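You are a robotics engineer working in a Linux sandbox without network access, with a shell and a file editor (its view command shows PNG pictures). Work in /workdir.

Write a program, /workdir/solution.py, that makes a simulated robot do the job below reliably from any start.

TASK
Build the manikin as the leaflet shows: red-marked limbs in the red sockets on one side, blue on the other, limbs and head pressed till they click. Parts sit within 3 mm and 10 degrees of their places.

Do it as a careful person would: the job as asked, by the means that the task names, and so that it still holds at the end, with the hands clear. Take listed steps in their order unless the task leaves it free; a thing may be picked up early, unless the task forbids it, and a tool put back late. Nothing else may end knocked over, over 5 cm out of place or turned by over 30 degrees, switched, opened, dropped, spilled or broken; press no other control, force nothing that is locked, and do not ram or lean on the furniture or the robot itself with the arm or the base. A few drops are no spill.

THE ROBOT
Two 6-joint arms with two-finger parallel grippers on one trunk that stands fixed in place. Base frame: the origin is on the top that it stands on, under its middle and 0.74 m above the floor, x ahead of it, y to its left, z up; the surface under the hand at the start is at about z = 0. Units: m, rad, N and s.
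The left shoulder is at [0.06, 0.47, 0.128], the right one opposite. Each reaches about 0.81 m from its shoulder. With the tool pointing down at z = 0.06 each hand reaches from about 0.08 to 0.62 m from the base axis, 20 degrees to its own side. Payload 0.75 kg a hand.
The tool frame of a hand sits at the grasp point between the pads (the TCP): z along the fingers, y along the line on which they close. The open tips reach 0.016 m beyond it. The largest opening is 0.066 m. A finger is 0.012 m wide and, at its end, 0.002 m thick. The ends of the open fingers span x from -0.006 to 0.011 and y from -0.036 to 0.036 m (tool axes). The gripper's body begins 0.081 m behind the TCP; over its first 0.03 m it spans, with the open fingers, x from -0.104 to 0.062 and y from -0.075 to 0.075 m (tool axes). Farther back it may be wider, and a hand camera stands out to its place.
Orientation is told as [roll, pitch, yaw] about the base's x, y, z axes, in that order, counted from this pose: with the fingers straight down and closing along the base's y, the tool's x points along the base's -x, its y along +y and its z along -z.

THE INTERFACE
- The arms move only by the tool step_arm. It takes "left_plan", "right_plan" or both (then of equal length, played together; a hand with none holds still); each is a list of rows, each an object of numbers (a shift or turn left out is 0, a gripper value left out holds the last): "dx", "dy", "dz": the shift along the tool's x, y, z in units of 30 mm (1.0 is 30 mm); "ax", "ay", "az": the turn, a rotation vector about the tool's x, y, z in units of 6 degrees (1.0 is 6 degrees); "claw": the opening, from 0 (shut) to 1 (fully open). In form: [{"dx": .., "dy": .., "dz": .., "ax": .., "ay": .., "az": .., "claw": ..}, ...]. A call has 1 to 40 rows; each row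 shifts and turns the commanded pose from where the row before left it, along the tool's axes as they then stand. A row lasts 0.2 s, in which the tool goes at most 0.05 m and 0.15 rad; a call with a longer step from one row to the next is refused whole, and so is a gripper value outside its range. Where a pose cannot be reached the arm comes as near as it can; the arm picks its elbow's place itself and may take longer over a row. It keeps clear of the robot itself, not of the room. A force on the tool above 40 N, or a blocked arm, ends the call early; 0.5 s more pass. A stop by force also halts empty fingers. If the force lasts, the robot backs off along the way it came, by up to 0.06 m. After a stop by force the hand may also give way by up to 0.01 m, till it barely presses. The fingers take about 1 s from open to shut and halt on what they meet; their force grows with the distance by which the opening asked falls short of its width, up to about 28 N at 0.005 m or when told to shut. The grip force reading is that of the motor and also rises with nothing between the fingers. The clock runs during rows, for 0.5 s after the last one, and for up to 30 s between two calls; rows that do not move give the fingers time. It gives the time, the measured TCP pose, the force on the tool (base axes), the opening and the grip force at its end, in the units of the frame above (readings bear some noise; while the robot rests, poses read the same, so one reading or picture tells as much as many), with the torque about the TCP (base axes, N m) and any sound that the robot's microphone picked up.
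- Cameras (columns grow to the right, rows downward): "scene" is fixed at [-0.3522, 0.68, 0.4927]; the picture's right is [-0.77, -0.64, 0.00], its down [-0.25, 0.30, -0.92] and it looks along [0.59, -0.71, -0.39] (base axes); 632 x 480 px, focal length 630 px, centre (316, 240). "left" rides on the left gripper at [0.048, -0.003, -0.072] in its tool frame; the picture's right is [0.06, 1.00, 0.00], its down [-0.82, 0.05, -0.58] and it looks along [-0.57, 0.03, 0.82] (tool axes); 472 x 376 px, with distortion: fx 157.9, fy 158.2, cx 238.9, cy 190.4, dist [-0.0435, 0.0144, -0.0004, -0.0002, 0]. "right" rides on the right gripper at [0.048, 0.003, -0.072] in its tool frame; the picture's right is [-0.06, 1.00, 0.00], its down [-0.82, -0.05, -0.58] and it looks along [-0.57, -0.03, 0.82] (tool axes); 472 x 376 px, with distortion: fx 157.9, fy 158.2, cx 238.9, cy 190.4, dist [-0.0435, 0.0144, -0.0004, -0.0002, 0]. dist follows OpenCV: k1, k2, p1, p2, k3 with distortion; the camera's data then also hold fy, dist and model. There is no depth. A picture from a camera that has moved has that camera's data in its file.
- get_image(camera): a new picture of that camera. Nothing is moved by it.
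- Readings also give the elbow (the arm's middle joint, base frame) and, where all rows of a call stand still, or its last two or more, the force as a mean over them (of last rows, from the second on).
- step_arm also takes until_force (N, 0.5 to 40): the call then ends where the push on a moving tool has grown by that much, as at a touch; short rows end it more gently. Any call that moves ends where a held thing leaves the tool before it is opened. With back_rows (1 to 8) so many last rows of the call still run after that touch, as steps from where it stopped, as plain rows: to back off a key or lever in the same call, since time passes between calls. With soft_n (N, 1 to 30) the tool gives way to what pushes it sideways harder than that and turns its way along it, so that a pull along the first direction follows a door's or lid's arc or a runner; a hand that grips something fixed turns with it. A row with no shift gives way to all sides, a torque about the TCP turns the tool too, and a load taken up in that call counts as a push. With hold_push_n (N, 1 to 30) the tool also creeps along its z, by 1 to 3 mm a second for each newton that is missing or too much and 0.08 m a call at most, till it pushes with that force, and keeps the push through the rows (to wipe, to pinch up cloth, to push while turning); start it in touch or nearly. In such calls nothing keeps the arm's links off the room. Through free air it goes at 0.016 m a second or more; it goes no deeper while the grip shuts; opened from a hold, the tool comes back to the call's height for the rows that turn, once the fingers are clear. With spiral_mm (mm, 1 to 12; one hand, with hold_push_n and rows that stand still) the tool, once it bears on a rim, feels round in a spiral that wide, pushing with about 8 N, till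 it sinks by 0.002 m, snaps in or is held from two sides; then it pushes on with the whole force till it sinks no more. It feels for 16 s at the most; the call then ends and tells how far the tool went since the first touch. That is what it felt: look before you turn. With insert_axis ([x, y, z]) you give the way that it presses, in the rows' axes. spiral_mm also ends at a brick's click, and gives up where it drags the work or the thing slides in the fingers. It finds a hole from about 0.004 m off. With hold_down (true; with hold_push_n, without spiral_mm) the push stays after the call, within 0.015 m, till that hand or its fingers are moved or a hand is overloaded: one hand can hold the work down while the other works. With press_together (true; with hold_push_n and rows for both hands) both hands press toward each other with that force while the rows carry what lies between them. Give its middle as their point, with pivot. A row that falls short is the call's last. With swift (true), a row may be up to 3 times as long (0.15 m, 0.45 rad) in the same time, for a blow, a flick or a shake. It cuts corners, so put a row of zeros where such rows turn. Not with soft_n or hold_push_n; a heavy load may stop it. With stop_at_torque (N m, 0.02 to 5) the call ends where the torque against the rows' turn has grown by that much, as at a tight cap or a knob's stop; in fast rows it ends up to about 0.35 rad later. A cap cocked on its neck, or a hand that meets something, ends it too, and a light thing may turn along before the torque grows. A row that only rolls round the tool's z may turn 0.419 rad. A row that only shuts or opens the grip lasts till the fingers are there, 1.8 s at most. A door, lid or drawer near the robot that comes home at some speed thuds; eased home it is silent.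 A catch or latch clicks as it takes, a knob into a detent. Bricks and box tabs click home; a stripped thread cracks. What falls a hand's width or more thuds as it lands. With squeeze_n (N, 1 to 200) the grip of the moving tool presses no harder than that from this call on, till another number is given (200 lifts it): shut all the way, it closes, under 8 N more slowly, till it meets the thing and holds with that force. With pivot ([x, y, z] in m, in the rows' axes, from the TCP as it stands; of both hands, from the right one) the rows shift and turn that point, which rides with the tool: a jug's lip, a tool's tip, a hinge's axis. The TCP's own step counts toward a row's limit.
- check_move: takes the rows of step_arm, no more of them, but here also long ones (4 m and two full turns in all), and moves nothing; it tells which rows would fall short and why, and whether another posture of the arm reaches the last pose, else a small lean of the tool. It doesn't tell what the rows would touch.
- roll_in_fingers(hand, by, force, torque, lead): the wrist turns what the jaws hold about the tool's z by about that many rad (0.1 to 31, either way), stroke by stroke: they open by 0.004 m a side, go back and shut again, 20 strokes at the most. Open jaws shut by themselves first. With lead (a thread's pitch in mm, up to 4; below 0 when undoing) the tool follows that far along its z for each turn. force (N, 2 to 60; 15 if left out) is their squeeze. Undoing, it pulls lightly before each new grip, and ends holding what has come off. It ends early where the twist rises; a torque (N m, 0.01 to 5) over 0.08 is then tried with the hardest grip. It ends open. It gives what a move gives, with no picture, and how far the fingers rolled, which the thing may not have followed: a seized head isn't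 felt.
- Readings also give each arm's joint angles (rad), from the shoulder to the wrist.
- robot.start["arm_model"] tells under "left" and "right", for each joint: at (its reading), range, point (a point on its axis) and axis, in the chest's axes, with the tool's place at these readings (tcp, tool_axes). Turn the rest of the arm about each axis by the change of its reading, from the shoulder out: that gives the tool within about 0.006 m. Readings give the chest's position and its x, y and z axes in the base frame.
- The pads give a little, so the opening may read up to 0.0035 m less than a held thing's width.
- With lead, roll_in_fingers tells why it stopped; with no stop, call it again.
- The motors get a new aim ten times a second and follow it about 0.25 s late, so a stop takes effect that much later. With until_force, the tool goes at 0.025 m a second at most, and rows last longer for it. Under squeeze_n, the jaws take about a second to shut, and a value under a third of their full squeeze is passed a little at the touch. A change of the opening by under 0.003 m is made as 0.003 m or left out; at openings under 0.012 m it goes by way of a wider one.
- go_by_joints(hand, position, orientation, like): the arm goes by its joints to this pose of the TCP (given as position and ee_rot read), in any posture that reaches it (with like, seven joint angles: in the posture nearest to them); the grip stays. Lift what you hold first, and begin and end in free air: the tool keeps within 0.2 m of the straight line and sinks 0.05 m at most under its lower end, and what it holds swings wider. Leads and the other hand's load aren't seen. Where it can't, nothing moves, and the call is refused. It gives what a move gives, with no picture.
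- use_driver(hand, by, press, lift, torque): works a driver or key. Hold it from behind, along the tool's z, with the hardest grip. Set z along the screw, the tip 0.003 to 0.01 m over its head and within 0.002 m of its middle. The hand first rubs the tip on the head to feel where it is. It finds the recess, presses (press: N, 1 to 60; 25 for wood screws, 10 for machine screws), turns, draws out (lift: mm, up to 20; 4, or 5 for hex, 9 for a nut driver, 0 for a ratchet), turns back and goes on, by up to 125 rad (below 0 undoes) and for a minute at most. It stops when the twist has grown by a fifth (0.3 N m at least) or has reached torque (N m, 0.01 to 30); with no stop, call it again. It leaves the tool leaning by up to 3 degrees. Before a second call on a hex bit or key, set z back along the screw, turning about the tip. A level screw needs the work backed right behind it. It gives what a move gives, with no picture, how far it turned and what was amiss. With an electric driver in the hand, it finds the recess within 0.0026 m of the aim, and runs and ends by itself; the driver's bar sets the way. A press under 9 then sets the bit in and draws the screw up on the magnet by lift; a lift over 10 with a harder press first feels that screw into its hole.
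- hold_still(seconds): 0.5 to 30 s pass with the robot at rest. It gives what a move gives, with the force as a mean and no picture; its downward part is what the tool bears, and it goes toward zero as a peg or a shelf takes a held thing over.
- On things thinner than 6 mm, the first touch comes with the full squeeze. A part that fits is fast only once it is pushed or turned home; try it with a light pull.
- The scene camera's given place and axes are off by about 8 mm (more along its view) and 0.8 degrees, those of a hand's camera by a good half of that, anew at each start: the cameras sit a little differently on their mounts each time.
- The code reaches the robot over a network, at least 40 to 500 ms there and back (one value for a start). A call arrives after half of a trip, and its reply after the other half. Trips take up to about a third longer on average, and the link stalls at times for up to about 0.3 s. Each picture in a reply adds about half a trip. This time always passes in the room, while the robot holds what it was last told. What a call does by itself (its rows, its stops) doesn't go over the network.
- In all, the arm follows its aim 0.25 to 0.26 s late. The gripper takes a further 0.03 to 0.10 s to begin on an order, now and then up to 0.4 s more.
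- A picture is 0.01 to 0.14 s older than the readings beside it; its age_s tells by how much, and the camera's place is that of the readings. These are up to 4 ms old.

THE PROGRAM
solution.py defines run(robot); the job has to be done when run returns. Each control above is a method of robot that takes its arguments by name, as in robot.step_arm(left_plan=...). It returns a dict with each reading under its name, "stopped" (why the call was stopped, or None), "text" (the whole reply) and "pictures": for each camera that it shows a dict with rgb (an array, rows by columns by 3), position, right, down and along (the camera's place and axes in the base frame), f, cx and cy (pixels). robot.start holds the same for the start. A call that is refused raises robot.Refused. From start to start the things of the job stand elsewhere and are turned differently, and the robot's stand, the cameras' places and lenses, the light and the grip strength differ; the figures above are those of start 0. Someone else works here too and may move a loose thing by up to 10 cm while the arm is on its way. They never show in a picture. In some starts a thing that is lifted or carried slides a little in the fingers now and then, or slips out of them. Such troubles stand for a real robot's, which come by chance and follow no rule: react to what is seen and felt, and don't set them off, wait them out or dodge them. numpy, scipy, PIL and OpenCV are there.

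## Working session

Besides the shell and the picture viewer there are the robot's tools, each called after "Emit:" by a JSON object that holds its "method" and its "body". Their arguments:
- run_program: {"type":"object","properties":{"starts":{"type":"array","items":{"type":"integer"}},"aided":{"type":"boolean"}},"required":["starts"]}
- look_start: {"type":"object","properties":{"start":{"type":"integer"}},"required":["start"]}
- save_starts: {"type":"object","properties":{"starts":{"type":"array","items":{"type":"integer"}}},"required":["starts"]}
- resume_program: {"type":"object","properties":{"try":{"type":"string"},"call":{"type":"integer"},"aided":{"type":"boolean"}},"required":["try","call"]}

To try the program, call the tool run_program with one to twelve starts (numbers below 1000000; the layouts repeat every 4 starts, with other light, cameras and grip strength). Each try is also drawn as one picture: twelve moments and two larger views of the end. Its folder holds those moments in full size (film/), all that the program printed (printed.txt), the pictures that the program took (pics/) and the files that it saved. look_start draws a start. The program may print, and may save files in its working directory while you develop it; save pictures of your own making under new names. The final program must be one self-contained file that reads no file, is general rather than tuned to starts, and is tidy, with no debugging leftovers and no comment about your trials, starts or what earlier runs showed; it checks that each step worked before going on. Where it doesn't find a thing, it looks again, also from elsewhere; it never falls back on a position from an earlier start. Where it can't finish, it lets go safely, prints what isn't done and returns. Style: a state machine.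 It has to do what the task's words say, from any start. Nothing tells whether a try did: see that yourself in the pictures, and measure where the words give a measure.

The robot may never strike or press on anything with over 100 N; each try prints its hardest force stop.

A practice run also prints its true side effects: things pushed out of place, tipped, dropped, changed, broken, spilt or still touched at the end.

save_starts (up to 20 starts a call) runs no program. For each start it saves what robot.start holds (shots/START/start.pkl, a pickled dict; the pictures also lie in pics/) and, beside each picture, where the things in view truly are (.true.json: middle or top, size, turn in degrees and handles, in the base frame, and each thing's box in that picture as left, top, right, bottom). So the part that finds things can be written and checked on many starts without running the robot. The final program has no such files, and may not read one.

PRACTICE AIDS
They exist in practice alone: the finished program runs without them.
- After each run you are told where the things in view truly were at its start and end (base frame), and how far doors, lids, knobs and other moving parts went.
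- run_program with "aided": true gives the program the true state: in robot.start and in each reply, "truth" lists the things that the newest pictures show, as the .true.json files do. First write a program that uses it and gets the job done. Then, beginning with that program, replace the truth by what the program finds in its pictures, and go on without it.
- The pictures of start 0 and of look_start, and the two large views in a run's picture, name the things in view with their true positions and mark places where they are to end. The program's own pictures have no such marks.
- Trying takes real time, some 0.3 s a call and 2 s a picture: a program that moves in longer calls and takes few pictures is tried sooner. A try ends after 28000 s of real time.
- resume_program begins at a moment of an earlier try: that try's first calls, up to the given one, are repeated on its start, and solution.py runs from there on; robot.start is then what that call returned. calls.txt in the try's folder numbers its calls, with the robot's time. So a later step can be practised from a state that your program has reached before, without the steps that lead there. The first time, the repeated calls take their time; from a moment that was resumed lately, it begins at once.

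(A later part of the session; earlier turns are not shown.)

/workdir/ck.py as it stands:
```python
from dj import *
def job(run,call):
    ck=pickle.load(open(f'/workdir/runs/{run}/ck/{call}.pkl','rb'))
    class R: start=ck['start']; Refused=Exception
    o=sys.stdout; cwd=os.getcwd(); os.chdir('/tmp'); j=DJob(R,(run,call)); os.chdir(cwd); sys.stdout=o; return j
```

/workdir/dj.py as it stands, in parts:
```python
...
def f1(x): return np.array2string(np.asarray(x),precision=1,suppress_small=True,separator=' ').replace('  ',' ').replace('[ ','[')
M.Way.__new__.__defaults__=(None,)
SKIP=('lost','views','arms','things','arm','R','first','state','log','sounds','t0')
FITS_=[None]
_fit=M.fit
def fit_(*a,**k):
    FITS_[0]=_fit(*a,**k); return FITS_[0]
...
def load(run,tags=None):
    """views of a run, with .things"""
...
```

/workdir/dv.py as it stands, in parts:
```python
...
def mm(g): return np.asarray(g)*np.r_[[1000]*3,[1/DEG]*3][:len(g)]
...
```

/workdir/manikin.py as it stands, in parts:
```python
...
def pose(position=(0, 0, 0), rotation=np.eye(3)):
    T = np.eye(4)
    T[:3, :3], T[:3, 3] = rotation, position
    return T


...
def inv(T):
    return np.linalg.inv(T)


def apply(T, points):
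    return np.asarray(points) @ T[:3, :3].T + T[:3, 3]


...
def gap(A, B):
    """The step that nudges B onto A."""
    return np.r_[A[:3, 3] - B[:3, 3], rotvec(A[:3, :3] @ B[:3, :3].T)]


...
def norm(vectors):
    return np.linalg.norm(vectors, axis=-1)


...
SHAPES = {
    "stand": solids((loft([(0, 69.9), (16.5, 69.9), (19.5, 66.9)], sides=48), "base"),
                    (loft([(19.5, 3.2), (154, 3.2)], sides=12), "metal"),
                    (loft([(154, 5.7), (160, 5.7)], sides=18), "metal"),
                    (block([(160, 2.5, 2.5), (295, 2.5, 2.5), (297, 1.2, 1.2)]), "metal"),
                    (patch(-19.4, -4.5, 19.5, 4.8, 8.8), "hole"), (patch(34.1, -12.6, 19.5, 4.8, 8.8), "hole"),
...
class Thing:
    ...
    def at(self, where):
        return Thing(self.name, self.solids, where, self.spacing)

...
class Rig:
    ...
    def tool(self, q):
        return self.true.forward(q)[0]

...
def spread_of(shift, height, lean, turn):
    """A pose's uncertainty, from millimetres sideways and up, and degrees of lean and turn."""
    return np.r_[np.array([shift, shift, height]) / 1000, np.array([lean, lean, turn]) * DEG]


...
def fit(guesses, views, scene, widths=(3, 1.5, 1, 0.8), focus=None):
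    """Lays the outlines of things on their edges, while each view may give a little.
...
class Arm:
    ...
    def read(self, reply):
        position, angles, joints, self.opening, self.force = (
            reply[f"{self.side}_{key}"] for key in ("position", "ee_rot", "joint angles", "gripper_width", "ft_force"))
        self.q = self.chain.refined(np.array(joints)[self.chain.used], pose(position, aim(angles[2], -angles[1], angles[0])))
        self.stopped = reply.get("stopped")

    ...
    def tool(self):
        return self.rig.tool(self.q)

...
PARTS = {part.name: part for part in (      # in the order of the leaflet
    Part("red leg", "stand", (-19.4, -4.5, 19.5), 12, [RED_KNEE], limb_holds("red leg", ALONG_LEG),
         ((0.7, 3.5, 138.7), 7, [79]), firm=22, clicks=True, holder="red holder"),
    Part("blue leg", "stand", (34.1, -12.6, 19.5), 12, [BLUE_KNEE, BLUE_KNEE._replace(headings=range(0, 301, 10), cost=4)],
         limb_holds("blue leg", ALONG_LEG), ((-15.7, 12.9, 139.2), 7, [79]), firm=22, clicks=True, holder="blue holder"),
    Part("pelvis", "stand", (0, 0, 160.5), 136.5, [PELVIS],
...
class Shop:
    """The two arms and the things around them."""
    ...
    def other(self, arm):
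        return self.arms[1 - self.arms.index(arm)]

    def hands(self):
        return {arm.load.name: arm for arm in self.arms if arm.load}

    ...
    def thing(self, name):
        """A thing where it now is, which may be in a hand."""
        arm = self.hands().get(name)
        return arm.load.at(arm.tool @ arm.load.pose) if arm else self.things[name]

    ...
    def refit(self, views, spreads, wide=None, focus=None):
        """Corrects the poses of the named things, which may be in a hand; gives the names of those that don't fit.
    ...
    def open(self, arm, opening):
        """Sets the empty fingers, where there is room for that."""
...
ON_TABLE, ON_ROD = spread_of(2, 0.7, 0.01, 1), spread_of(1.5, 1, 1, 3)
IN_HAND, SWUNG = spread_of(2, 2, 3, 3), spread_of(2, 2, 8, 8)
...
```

View /workdir/v/m.png

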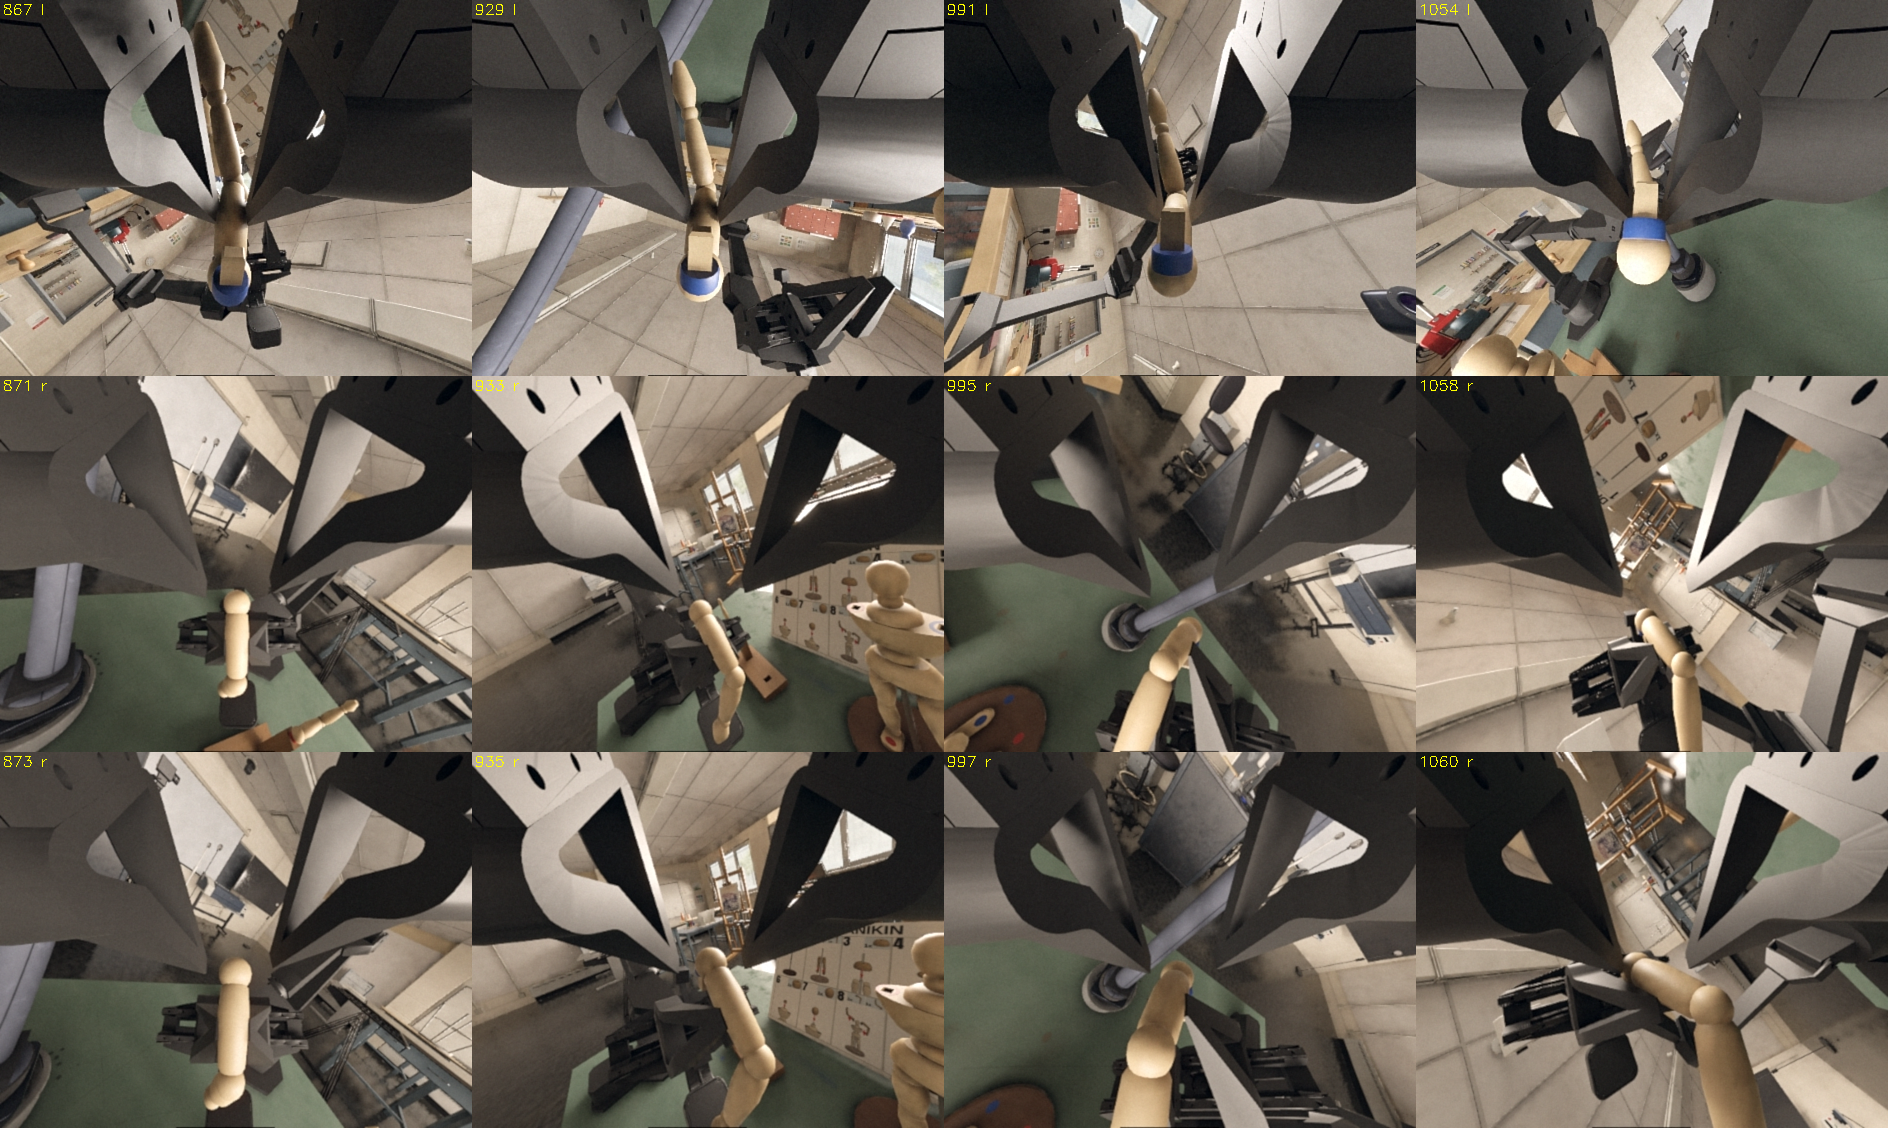

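```bash
cd /workdir && export OMP_NUM_THREADS=1 && cat > st.py <<'E'
import re,glob,sys,numpy as np
from collections import defaultdict
SY=[-89,-72,-97,-93]
R=defaultdict(list)
for f in sorted(glob.glob('runs/*/out.txt')):
    run,s=re.findall(r'(\d+)_start(\d+)',f)[0]
    if int(run)<int(sys.argv[1]): continue
    B=re.split(r'\n(?=#\d+ )',open(f).read()); n=defaultdict(int)
    for i,b in enumerate(B):
        m=re.match(r'#(\d+) insert (.*?) t\d',b)
        if not m: continue
        name=m[2]; nxt=[x.split()[1] for x in B[i+1:i+3]]
        if len(nxt)<2 or nxt[0] not in('press','withdraw'): continue
        n[name]+=1; hit=nxt==['press','release']
        def last(k):
            L=re.findall(r'fit %s .*vs truth \[(.*?)\] yaw (\S+) tilt (\S+)/(\d+)'%k,b)
            return np.r_[np.array(L[-1][0].split(),float),np.array(L[-1][1:],float)] if L else None
        a,h=last(name),last('chest' if 'arm' in name else 'stand')
        if a is None or h is None: continue
        y=np.radians(SY[int(s)%4]); d=a[:3]-h[:3]; d=np.r_[np.cos(y)*d[0]+np.sin(y)*d[1],-np.sin(y)*d[0]+np.cos(y)*d[1],d[2]]
        R[name].append((n[name],hit,*d,a[3],h[3],a[4],a[5],nxt[0]=='press'))
for k,v in R.items():
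    v=np.array(v,float); F=v[v[:,0]==1]
    print('%-9s first %d/%d later %d/%d  miss-after-press %d/%d'%(k,F[:,1].sum(),len(F),v[v[:,0]>1,1].sum(),(v[:,0]>1).sum(),v[v[:,1]==0,-1].sum(),(v[:,1]==0).sum()))
    if 'arm' in k or 'leg' in k:
      for lab,w in(('hit',v[v[:,1]==1]),('miss',v[v[:,1]==0])): print('     ',lab,'xyz,yaw,hostyaw,tilt,truetilt',np.round(np.median(w[:,2:9],0),1),'sd',np.round(w[:,2:9].std(0),1))
E
python st.py 31; sed -n 1,95p src/17_models.py
```

```text
red leg   first 18/29 later 10/20  miss-after-press 3/21
      hit xyz,yaw,hostyaw,tilt,truetilt [ 0.   0.4 -1.1  0.   0.   0.4  0. ] sd [0.7 0.7 0.5 0.7 0.6 0.2 0.5]
      miss xyz,yaw,hostyaw,tilt,truetilt [-0.6  0.9 -1.   0.   0.   0.3  1. ] sd [0.9 0.8 0.5 1.2 0.5 0.1 0.3]
blue leg  first 19/29 later 9/26  miss-after-press 1/27
      hit xyz,yaw,hostyaw,tilt,truetilt [-0.4 -0.2 -0.5  0.   0.   0.3  1. ] sd [0.5 0.6 0.4 0.8 0.5 0.2 0.5]
      miss xyz,yaw,hostyaw,tilt,truetilt [-0.4 -0.3 -0.8  0.   0.   0.4  1. ] sd [0.4 0.4 0.4 1.  0.5 0.2 0.5]
pelvis    first 18/23 later 4/7  miss-after-press 3/8
waist     first 20/22 later 1/1  miss-after-press 2/2
chest     first 18/22 later 3/5  miss-after-press 1/6
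neck      first 21/22 later 0/0  miss-after-press 1/1
head      first 11/22 later 10/20  miss-after-press 13/21
blue arm  first 9/20 later 11/37  miss-after-press 18/37
      hit xyz,yaw,hostyaw,tilt,truetilt [ 0.3 -0.5 -0.4 -1.   0.   0.5  2. ] sd [0.6 0.6 0.5 0.8 0.7 0.4 0.9]
      miss xyz,yaw,hostyaw,tilt,truetilt [ 0.4 -0.6 -0.7 -2.   1.   0.6  2. ] sd [5.5 1.5 1.2 1.8 0.7 0.4 6.9]
red arm   first 9/21 later 10/28  miss-after-press 5/30
      hit xyz,yaw,hostyaw,tilt,truetilt [-0.8 -1.  -0.8  0.   0.   0.8  1. ] sd [0.9 0.6 0.5 0.9 0.8 0.3 0.7]
      miss xyz,yaw,hostyaw,tilt,truetilt [-0.6 -1.2 -0.6  1.   0.   0.7  1. ] sd [0.6 0.5 0.8 1.  0.7 0.4 0.5]


# ---------------------------------------------------------------- the shapes of the job, in millimetres
# A part's frame has x towards the manikin's blue side, y towards its back and z up.

def solids(*pieces):
    return [Solid(np.asarray(vertices) / 1000, material) for vertices, material in pieces]


def patch(x, y, z, half_x, half_y):
    return block([(z - 0.1, half_x, half_y), (z + 0.1, half_x, half_y)], (x, y, 0))


def disc(x, y, z, *radii):
    return loft([(z - 0.1, *radii), (z + 0.1, *radii)], (x, y, 0), 18)


def cuboid(x, y, z):
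    return [(a, b, c) for a in x for b in y for c in z]


def peg(half_x, half_y, length):
    return block([(0, half_x, half_y), (1 - length, half_x, half_y), (-length, half_x - 1, half_y - 1)])


def foot():
    turns = np.linspace(0, np.pi / 2, 4)
    return [(side * (8.5 - radius + (radius - inset) * np.cos(a)), y + way * (radius - inset) * np.sin(a), z)
            for y, way, radius in ((-13.2, -1, 6.8), (8.4, 1, 5.6)) for side in (-1, 1) for a in turns
            for z, inset in ((0, 1.2), (1.2, 0), (7.5, 0), (8.7, 1.2))]


def leg_shape(ankle, knee, hip, colour):
    return solids((peg(5.1, 9, 12), "wood"), (foot(), "wood"),
                  (ball(ankle, 6.6), "wood"), (ball(knee, 8.5), "wood"), (ball(hip, 10.9), "wood"),
                  (barrel(ankle, knee, [(0.06, 6), (0.35, 8.5), (0.68, 10.1), (0.92, 8.5)]), "wood"),
                  (barrel(knee, hip, [(0.08, 8.6), (0.35, 10.9), (0.68, 12.7), (0.88, 10.8)]), "wood"),
                  (disc(0, -11.1, 8.8, 4.4), colour))


def arm_shape(shoulder, elbow, wrist, tip, colour):
    return solids((peg(3.3, 3.9, 14.5), "peg"), (loft([(0, 6.9), (4.8, 6.9)], sides=18), colour),
                  (ball(shoulder, 9.5), "wood"), (ball(elbow, 6.4), "wood"), (ball(wrist, 5), "wood"),
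                  (barrel(shoulder, elbow, [(0.15, 7.1), (0.38, 8.1), (0.65, 7.3), (0.93, 5.9)]), "wood"),
                  (barrel(elbow, wrist, [(0.07, 5.9), (0.3, 7.3), (0.62, 6.4), (0.94, 4.6)]), "wood"),
                  (barrel(wrist, tip, [(0.1, 4.1), (0.45, 6.9), (1, 3.2)]), "wood"))


def holder_shape(post):
    return solids((block([(0, 75, 35), (20, 75, 35)]), "holder"),
                  (block([(20, 8.8, 11.9), (105, 8.8, 11.9)], (post, 0, 0)), "holder"))


JOINTS = {"red leg": np.array([(0, 5.9, 14.6), (0.4, 2.9, 72.1), (0.7, 3.5, 127.9)]),
          "blue leg": np.array([(-0.1, 6.2, 15.3), (-4.3, -6.4, 74.5), (-15.7, 12.9, 128.4)]),
          "red arm": np.array([(-2, -0.8, 9.8), (-50.3, -0.3, 30.8), (-60.9, 0.1, 76.7), (-58.6, -0.4, 103.5)]),
          "blue arm": np.array([(8.5, -1.7, 9.6), (52.7, 1.1, -17), (48.9, -10.1, -63.5), (46.2, -17.3, -88.8)])}
SHAPES = {
    "stand": solids((loft([(0, 69.9), (16.5, 69.9), (19.5, 66.9)], sides=48), "base"),
                    (loft([(19.5, 3.2), (154, 3.2)], sides=12), "metal"),
                    (loft([(154, 5.7), (160, 5.7)], sides=18), "metal"),
                    (block([(160, 2.5, 2.5), (295, 2.5, 2.5), (297, 1.2, 1.2)]), "metal"),
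                    (patch(-19.4, -4.5, 19.5, 4.8, 8.8), "hole"), (patch(34.1, -12.6, 19.5, 4.8, 8.8), "hole"),
                    (disc(-18.8, -37.7, 19.5, 5), "red"), (disc(33.8, -45.9, 19.5, 5), "blue")),
    "leaflet": solids((cuboid((-210, 210), (-97, 97), [0]) + cuboid((-210, 210), (50, 60), [265]), "paper")),
    "red holder": holder_shape(-40),
    "blue holder": holder_shape(40),
    "red leg": leg_shape(*JOINTS["red leg"], "red"),
    "blue leg": leg_shape(*JOINTS["blue leg"], "blue"),
    "pelvis": solids((loft([(0, 28.1, 18), (4.5, 32.3, 20.2), (17.6, 31, 19.4), (32, 23.8, 14.8)]), "wood"),
                     (patch(0, 0, 32, 2.5, 2.5), "hole")),
    "waist": solids((loft([(0, 12.8), (4.7, 16.6), (9, 17.3), (13.3, 16.6), (18, 12.8)]), "wood"),
                    (disc(0, 0, 18, 3.3), "hole")),
    "chest": solids((loft([(0, 24.5, 12.2), (16, 33.8, 17.2), (30.5, 40.1, 20.6), (43, 43.4, 21.5)]), "wood"),
                    (loft([(43, 20.8, 20.7), (50, 21, 19.6), (55, 18.1, 16.7), (58, 9.1, 9.8)]), "wood"),
                    (disc(-33.1, 0, 43, 8.8, 11), "red"), (disc(33.1, 0, 43, 8.8, 11), "blue"), (patch(0, 0, 58, 2.5, 2.5), "hole"),
                    (patch(-33.1, 0, 43, 3.3, 4.4), "hole"), (patch(33.1, 0, 43, 3.3, 4.4), "hole")),
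    "neck": solids((loft([(0, 8.3), (2.7, 9.9), (12.3, 10.1), (15, 8.8)]), "wood"), (disc(0, 0, 15, 3.3), "hole")),
    "head": solids((loft([(0, 9.6), (4, 12.5), (9, 14.4), (15, 15.7), (22, 16.2), (28, 15.3), (33, 13.4), (37.3, 9.5), (40, 2.6)]),
                    "wood")),
    "red arm": arm_shape(*JOINTS["red arm"], "red"),
    "blue arm": arm_shape(*JOINTS["blue arm"], "blue"),
}

# The hand in its tool frame; a finger as it stands when shut, on the side of +y.
FINGER = solids((cuboid((-0.5, 10), (0.5, 2.5), [16]) + cuboid((-20, 21), (5.5, 22), [-41]), "robot"),
                (cuboid((-20, 21), (5.5, 22), [-41]) + cuboid((-27, 32), (7, 25), (-52, -62))
                 + cuboid((-20, 23), (7, 25), [-81]), "robot"))
PALM = solids((cuboid((-22, 26), (-75, 75), (-105, -80)), "robot"),
              (cuboid((-38, 31), (-28, 28), (-165, -90)), "robot"),
              (cuboid((-106, -38), (-22, 22), (-140, -84)), "robot"))
HAND_CAMERA = solids((cuboid((26, 62), (-12, 12), (-92, -68)), "robot"))
TRUNK = solids((loft([(0, 48), (55, 48), (110, 38)]), "robot"),
               (barrel((0, 0, 80), (-260, 0, 700), [(0, 24), (1, 24)]), "robot"))
```

```bash
cd /workdir && export OMP_NUM_THREADS=1 && cat > ab.py <<'E'
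# bias of the arm models: fit the seated arms freely in the last views
from dj import *
out={'blue arm':[],'red arm':[]}
for s in (100,381,374,322,321,370,379,93):
    V=[v for v in load('059_start%d'%s).values() if v.e['state']=='square'][-8:]; T=V[-1].things
    chest=T['chest']; G=[(chest,ON_ROD,np.zeros(3))]+[(T[n].at(chest.pose@PARTS[n].place),spread_of(2,2,3,3),np.zeros(3)) for n in out]
    F=fit(G,V,[t for n,t in T.items() if n not in('chest',*out)])
    for n,f in zip(out,F[1:]):
        e=mm(gap(inv(F[0].pose@PARTS[n].place)@f.pose,pose())); out[n].append(e); print(s,n,f1(e),'%.2f'%f.score,'true tilt',V[-1].e['truth'][n]['tilt'],end=' | ')
    print()
for n in out: print(n,f1(np.mean(out[n],0)))
E
python ab.py; grep -h -E "^#[0-9]+ reach (blue|red) arm.*final" runs/059*/out.txt | awk '{print $3,$8,$10,$11,$12}' | sort | uniq -c; for s in 321 370 381 93; do echo $s $(grep -E "^#[0-9]+ (insert|take_over|release|press) (blue|red) (arm|leg)" runs/059_start$s/out.txt | awk '{printf "%s%s%s ",substr($2,1,1),substr($3,1,1),substr($4,1,1)}'); done
```

```text
100 blue arm [-1.1 1. -0.4 -0.9 -0.7 -2.1] 0.28 true tilt 0 | 100 red arm [1.5 -0.8 0.5 2.1 0.5 -1.8] 0.28 true tilt 0 | 
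381 blue arm [-1.6 0.8 -0.6 1.7 -4.  0.3] 0.28 true tilt 0 | 381 red arm [0.2 0.7 -0.5 1.2 0.7 0.8] 0.26 true tilt 0 | 
374 blue arm [-0.7 3.1 2.4 -0.5 -1.5 0.9] 0.28 true tilt 0 | 374 red arm [0. -0.4 0.3 -0.1 0.3 1.9] 0.28 true tilt 0 | 
322 blue arm [0.3 0.9 1.2 -0. -0.8 -1.3] 0.30 true tilt 0 | 322 red arm [0.2 -0.4 0.8 0.4 0.2 0.6] 0.26 true tilt 0 | 
321 blue arm [-1.7 0.3 -1.1 1. -2.7 -0.2] 0.32 true tilt 0 | 321 red arm [0.2 0.3 0.1 0.5 0.9 0.9] 0.33 true tilt 0 | 
370 blue arm [0.  0.6 0.1 0.3 -0.9 -1.5] 0.31 true tilt 1 | 370 red arm [0.6 -0.6 0.2 0.9 0.7 0.9] 0.23 true tilt 1 | 
379 blue arm [-0.2 1.8 2.1 -0. -1.2 -2.1] 0.33 true tilt 0 | 379 red arm [0.4 1.3 1.7 -0.1 0.5 1.7] 0.35 true tilt 0 | 
93 blue arm [-0.4 2.4 1.5 -0.2 -1.5 0.2] 0.31 true tilt 0 | 93 red arm [0.1 2.2 0.8 1.2 0.5 2.3] 0.32 true tilt 0 | 
blue arm [-0.7 1.4 0.6 0.2 -1.7 -0.7]
red arm [0.4 0.3 0.5 0.8 0.6 0.9]
      1 blue right h-165 t70 m2.2
      1 blue right h-165 t70 m2.3
      1 blue right h-165 t70 m2.4
      1 blue right h-170 t20 m3.3
      1 blue right h160 t20 m3.4
      1 blue right h175 t20 m3.9
      3 blue right h175 t20 m4.2
      1 blue right h175 t30 m3.7
      1 blue right h175 t40 m3.2
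      1 red left h-10 t70 m1.2
      1 red left h-10 t70 m1.7
      1 red left h-10 t80 m3.0
      1 red left h-10 t80 m3.4
      1 red left h-10 t90 m2.4
      1 red left h-10 t90 m2.6
      1 red left h-10 t95 m1.8
      1 red left h-10 t95 m2.1
      1 red left h-10 t95 m2.2
      1 red left h-5 t80 m3.4
      1 red left h0 t80 m3.3
      1 red left h10 t85 m2.6
      1 red left h5 t70 m1.6
      1 red left h5 t80 m3.4
321 irl prl rrl ibl pbl rbl iba pba rba tra tra ira ira ira ira ira ira ira ira ira pra rra
370 irl prl irl prl rrl tbl tbl ibl pbl rbl iba iba iba pba rba ira pra rra
381 irl irl prl rrl ibl ibl ibl pbl rbl iba pba rba tra tra ira pra rra
93 irl prl rrl ibl ibl ibl pbl rbl iba pba iba pba rba tra tra ira ira pra rra
```

```bash
cd /workdir && export OMP_NUM_THREADS=1; ls runs/*/log.pkl | grep -E "0(27|28|29|31|48|59)_" | wc -l; cat > ho.py <<'E'
from ck import *
import re,glob
res={}
part=int(sys.argv[1])
for f in sorted(glob.glob('runs/0[345]*/out.txt'))[part::2]:
    run=f.split('/')[1]; B=re.split(r'\n(?=#\d+ )',open(f).read())
    for b,c in zip(B,B[1:]):
        if ' take_over ' not in c.split('\n')[0]: continue
        name,t1,t2=re.findall(r'fit (\D+) (\d+),(\d+) ',b)[-1]; t1,t2=int(t1),int(t2); n=int(b.split()[0][1:])
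        try: j=job(run,n); V=load(run,range(n,t2+1)); ck2=pickle.load(open(f'runs/{run}/ck/{c.split()[0][1:]}.pkl','rb'))
        except Exception as e: print(run,repr(e)); break
        giver=j.hands()[name]; taker=j.other(giver); P0=giver.load.pose.copy()
        for v in V.values(): v.tools={a:v.e['tools'][a.side] for a in j.arms}
        g=[v for v in V.values() if v.e['side']==giver.side][-1]; a,z=V[t1],V[t2]
        giver.q=z.e['other'][0]; taker.q=z.q
        Pv=np.vstack([x.vertices for x in SHAPES[name]]); mid=(Pv.min(0)+Pv.max(0))/2; tr=np.array(z.e['truth'][name]['centre'])
        row={}
        for lab,steps in dict(prior=[],old=[([a],IN_HAND,spread_of(4,4,6,6)),([a,z],IN_HAND,None)],swung=[([a],IN_HAND,SWUNG),([a,z],IN_HAND,None)],both=[([g,a],IN_HAND,SWUNG),([g,a,z],IN_HAND,None)],both2=[([g,a],IN_HAND,SWUNG),([g,g,a,z],IN_HAND,None)]).items():
            giver.load.pose=P0.copy()
            for views,sp,wide in steps: Shop.refit(j,views,{name:sp},wide)
            T=j.thing(name).pose; row[lab]=1000*z.tool[:3,:3].T@(apply(T,mid)-tr); res.setdefault(lab,[]).append(row[lab])
        print(run[2:],n,name,'MISS' if 'TROUBLE' in c else '',*['%s %s'%(k,f1(row[k])) for k in('old','both2')],flush=True)
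for k,v in res.items(): print(k,'mean',f1(np.mean(v,0)),'rms %.1f max %.1f'%(np.sqrt((np.array(v)**2).sum(1).mean()),norm(np.array(v)).max()))
E
(python ho.py 0 > /tmp/h0 2>&1 &  python ho.py 1 > /tmp/h1 2>&1; wait); cat /tmp/h0 /tmp/h1 | cut -c1-130
```

```text
8
Traceback (most recent call last):
  File "/workdir/ho.py", line 6, in <module>
    run=f.split('/')[1]; B=re.split(r'\n(?=#\d+ )',open(f).read())
                                                   ~~~~^^^
FileNotFoundError: [Errno 2] No such file or directory: 'runs/032_start21/out.txt'
Traceback (most recent call last):
  File "/workdir/ho.py", line 6, in <module>
    run=f.split('/')[1]; B=re.split(r'\n(?=#\d+ )',open(f).read())
                                                   ~~~~^^^
FileNotFoundError: [Errno 2] No such file or directory: 'runs/031_start49/out.txt'
```

```bash
cd /workdir && export OMP_NUM_THREADS=1 && ls runs/031_start49 | head; sed -i "s#runs/0\[345\]\*/out.txt#runs/059*/out.txt#; s#print(run,repr(e)); break#print(run,repr(e),file=sys.stderr); raise#" ho.py; (python ho.py 0 > /tmp/h0 2>&1 &  python ho.py 1 > /tmp/h1 2>&1; wait); cat /tmp/h0 /tmp/h1 | cut -c1-130
```

```text
calls.txt
ck
film.png
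out.txt
printed.txt
solution.py
059_start322 KeyError('rgb')
Traceback (most recent call last):
  File "/workdir/ho.py", line 10, in <module>
    try: j=job(run,n); V=load(run,range(n,t2+1)); ck2=pickle.load(open(f'runs/{run}/ck/{c.split()[0][1:]}.pkl','rb'))
           ~~~^^^^^^^
  File "/workdir/ck.py", line 5, in job
    o=sys.stdout; cwd=os.getcwd(); os.chdir('/tmp'); j=DJob(R,(run,call)); os.chdir(cwd); sys.stdout=o; return j
                                                       ~~~~^^^^^^^^^^^^^^
  File "/workdir/dj.py", line 39, in __init__
    super().__init__(s.R)
    ~~~~~~~~~~~~~~~~^^^^^
  File "/workdir/manikin.py", line 1784, in __init__
    super().__init__(robot)
    ~~~~~~~~~~~~~~~~^^^^^^^
  File "/workdir/manikin.py", line 1562, in __init__
    link = Link(robot)
  File "/workdir/manikin.py", line 1046, in __init__
    self.arms = [Arm(self, side) for side in SIDES]
                 ~~~^^^^^^^^^^^^
  File "/workdir/manikin.py", line 1073, in __init__
    self.rig = Rig(link.robot.start, side)
               ~~~^^^^^^^^^^^^^^^^^^^^^^^^
  File "/workdir/manikin.py", line 432, in __init__
    self.grey, self.white = np.maximum(np.quantile(start["pictures"][side]["rgb"], (0.5, 0.999)), (1, 2))
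                                                   ~~~~~~~~~~~~~~~~~~~~~~~^^^^^^^
KeyError: 'rgb'
059_start321 KeyError('rgb')
Traceback (most recent call last):
  File "/workdir/ho.py", line 10, in <module>
    try: j=job(run,n); V=load(run,range(n,t2+1)); ck2=pickle.load(open(f'runs/{run}/ck/{c.split()[0][1:]}.pkl','rb'))
           ~~~^^^^^^^
  File "/workdir/ck.py", line 5, in job
    o=sys.stdout; cwd=os.getcwd(); os.chdir('/tmp'); j=DJob(R,(run,call)); os.chdir(cwd); sys.stdout=o; return j
                                                       ~~~~^^^^^^^^^^^^^^
  File "/workdir/dj.py", line 39, in __init__
    super().__init__(s.R)
    ~~~~~~~~~~~~~~~~^^^^^
  File "/workdir/manikin.py", line 1784, in __init__
    super().__init__(robot)
    ~~~~~~~~~~~~~~~~^^^^^^^
  File "/workdir/manikin.py", line 1562, in __init__
    link = Link(robot)
  File "/workdir/manikin.py", line 1046, in __init__
    self.arms = [Arm(self, side) for side in SIDES]
                 ~~~^^^^^^^^^^^^
  File "/workdir/manikin.py", line 1073, in __init__
    self.rig = Rig(link.robot.start, side)
               ~~~^^^^^^^^^^^^^^^^^^^^^^^^
  File "/workdir/manikin.py", line 432, in __init__
    self.grey, self.white = np.maximum(np.quantile(start["pictures"][side]["rgb"], (0.5, 0.999)), (1, 2))
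                                                   ~~~~~~~~~~~~~~~~~~~~~~~^^^^^^^
KeyError: 'rgb'
```

```bash
cd /workdir && md5sum solution.py solution_v5.py && ls && wc -l solution.py src/*
```

```text
fbc7ab5fe93e236394d13208bb3e6491  solution.py
fbc7ab5fe93e236394d13208bb3e6491  solution_v5.py
__pycache__
ab.py
az.py
az2.py
az3.py
ba.py
br.py
br2.py
build.py
cal2.pkl
cal6.pkl
ck.py
col.py
cw.pkl
cw.py
cy.py
design.py
dev.py
dj.py
dropx.py
dv.py
e1.py
e2.py
e3.py
e4.py
e5.py
e6.py
e7.py
ed.py
ex.py
ex1.py
ex2.pkl
ex2.py
ex3.py
ex3l.pkl
ex3r.pkl
ex4.pkl
ex4.py
fake.py
fitm.py
fitshape.py
fr.py
fr2.py
fs.py
fs2.py
gm.py
gp.py
gs.py
hl.py
hm.py
hm2.py
ho.py
hp.py
hp2.py
hv.py
hz.py
idf.py
ins.py
jz.py
jz2.py
kin.py
lf.py
manikin.py
meas.py
mem.py
mod.py
modes.py
ov.py
pf.py
pics
pr.py
probe.pkl
ps.py
pw.py
px.py
rh.py
rl.py
rm.py
rp.py
rq.py
rr.py
rs.py
runs
sag.py
sc.pkl
sc.py
sd.py
se.py
shape.pkl
shape2.pkl
sheet.py
shots
shp.py
solution.py
solution_v1.py
solution_v2.py
solution_v3.py
solution_v4.py
solution_v5.py
src
src_020
src_022
src_025
src_027
src_028
src_029
src_031
src_032
src_039
src_041
src_048
src_050
src_059
st.py
start0
stub.py
sv.py
t1.py
t2.py
t3.py
t4.py
t5.py
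t51.py
t6.py
tcal.py
tf.py
tl.py
ts.py
v
vo.py
  2302 solution.py
   190 src/10_geometry.py
    84 src/15_shapes.py
   138 src/17_models.py
   255 src/20_camera.py
   187 src/25_fit.py
   164 src/27_find.py
   153 src/30_arm.py
   159 src/35_plan.py
   172 src/40_grasp.py
    47 src/45_look.py
   210 src/50_shop.py
   543 src/70_job.py
  4604 total
```

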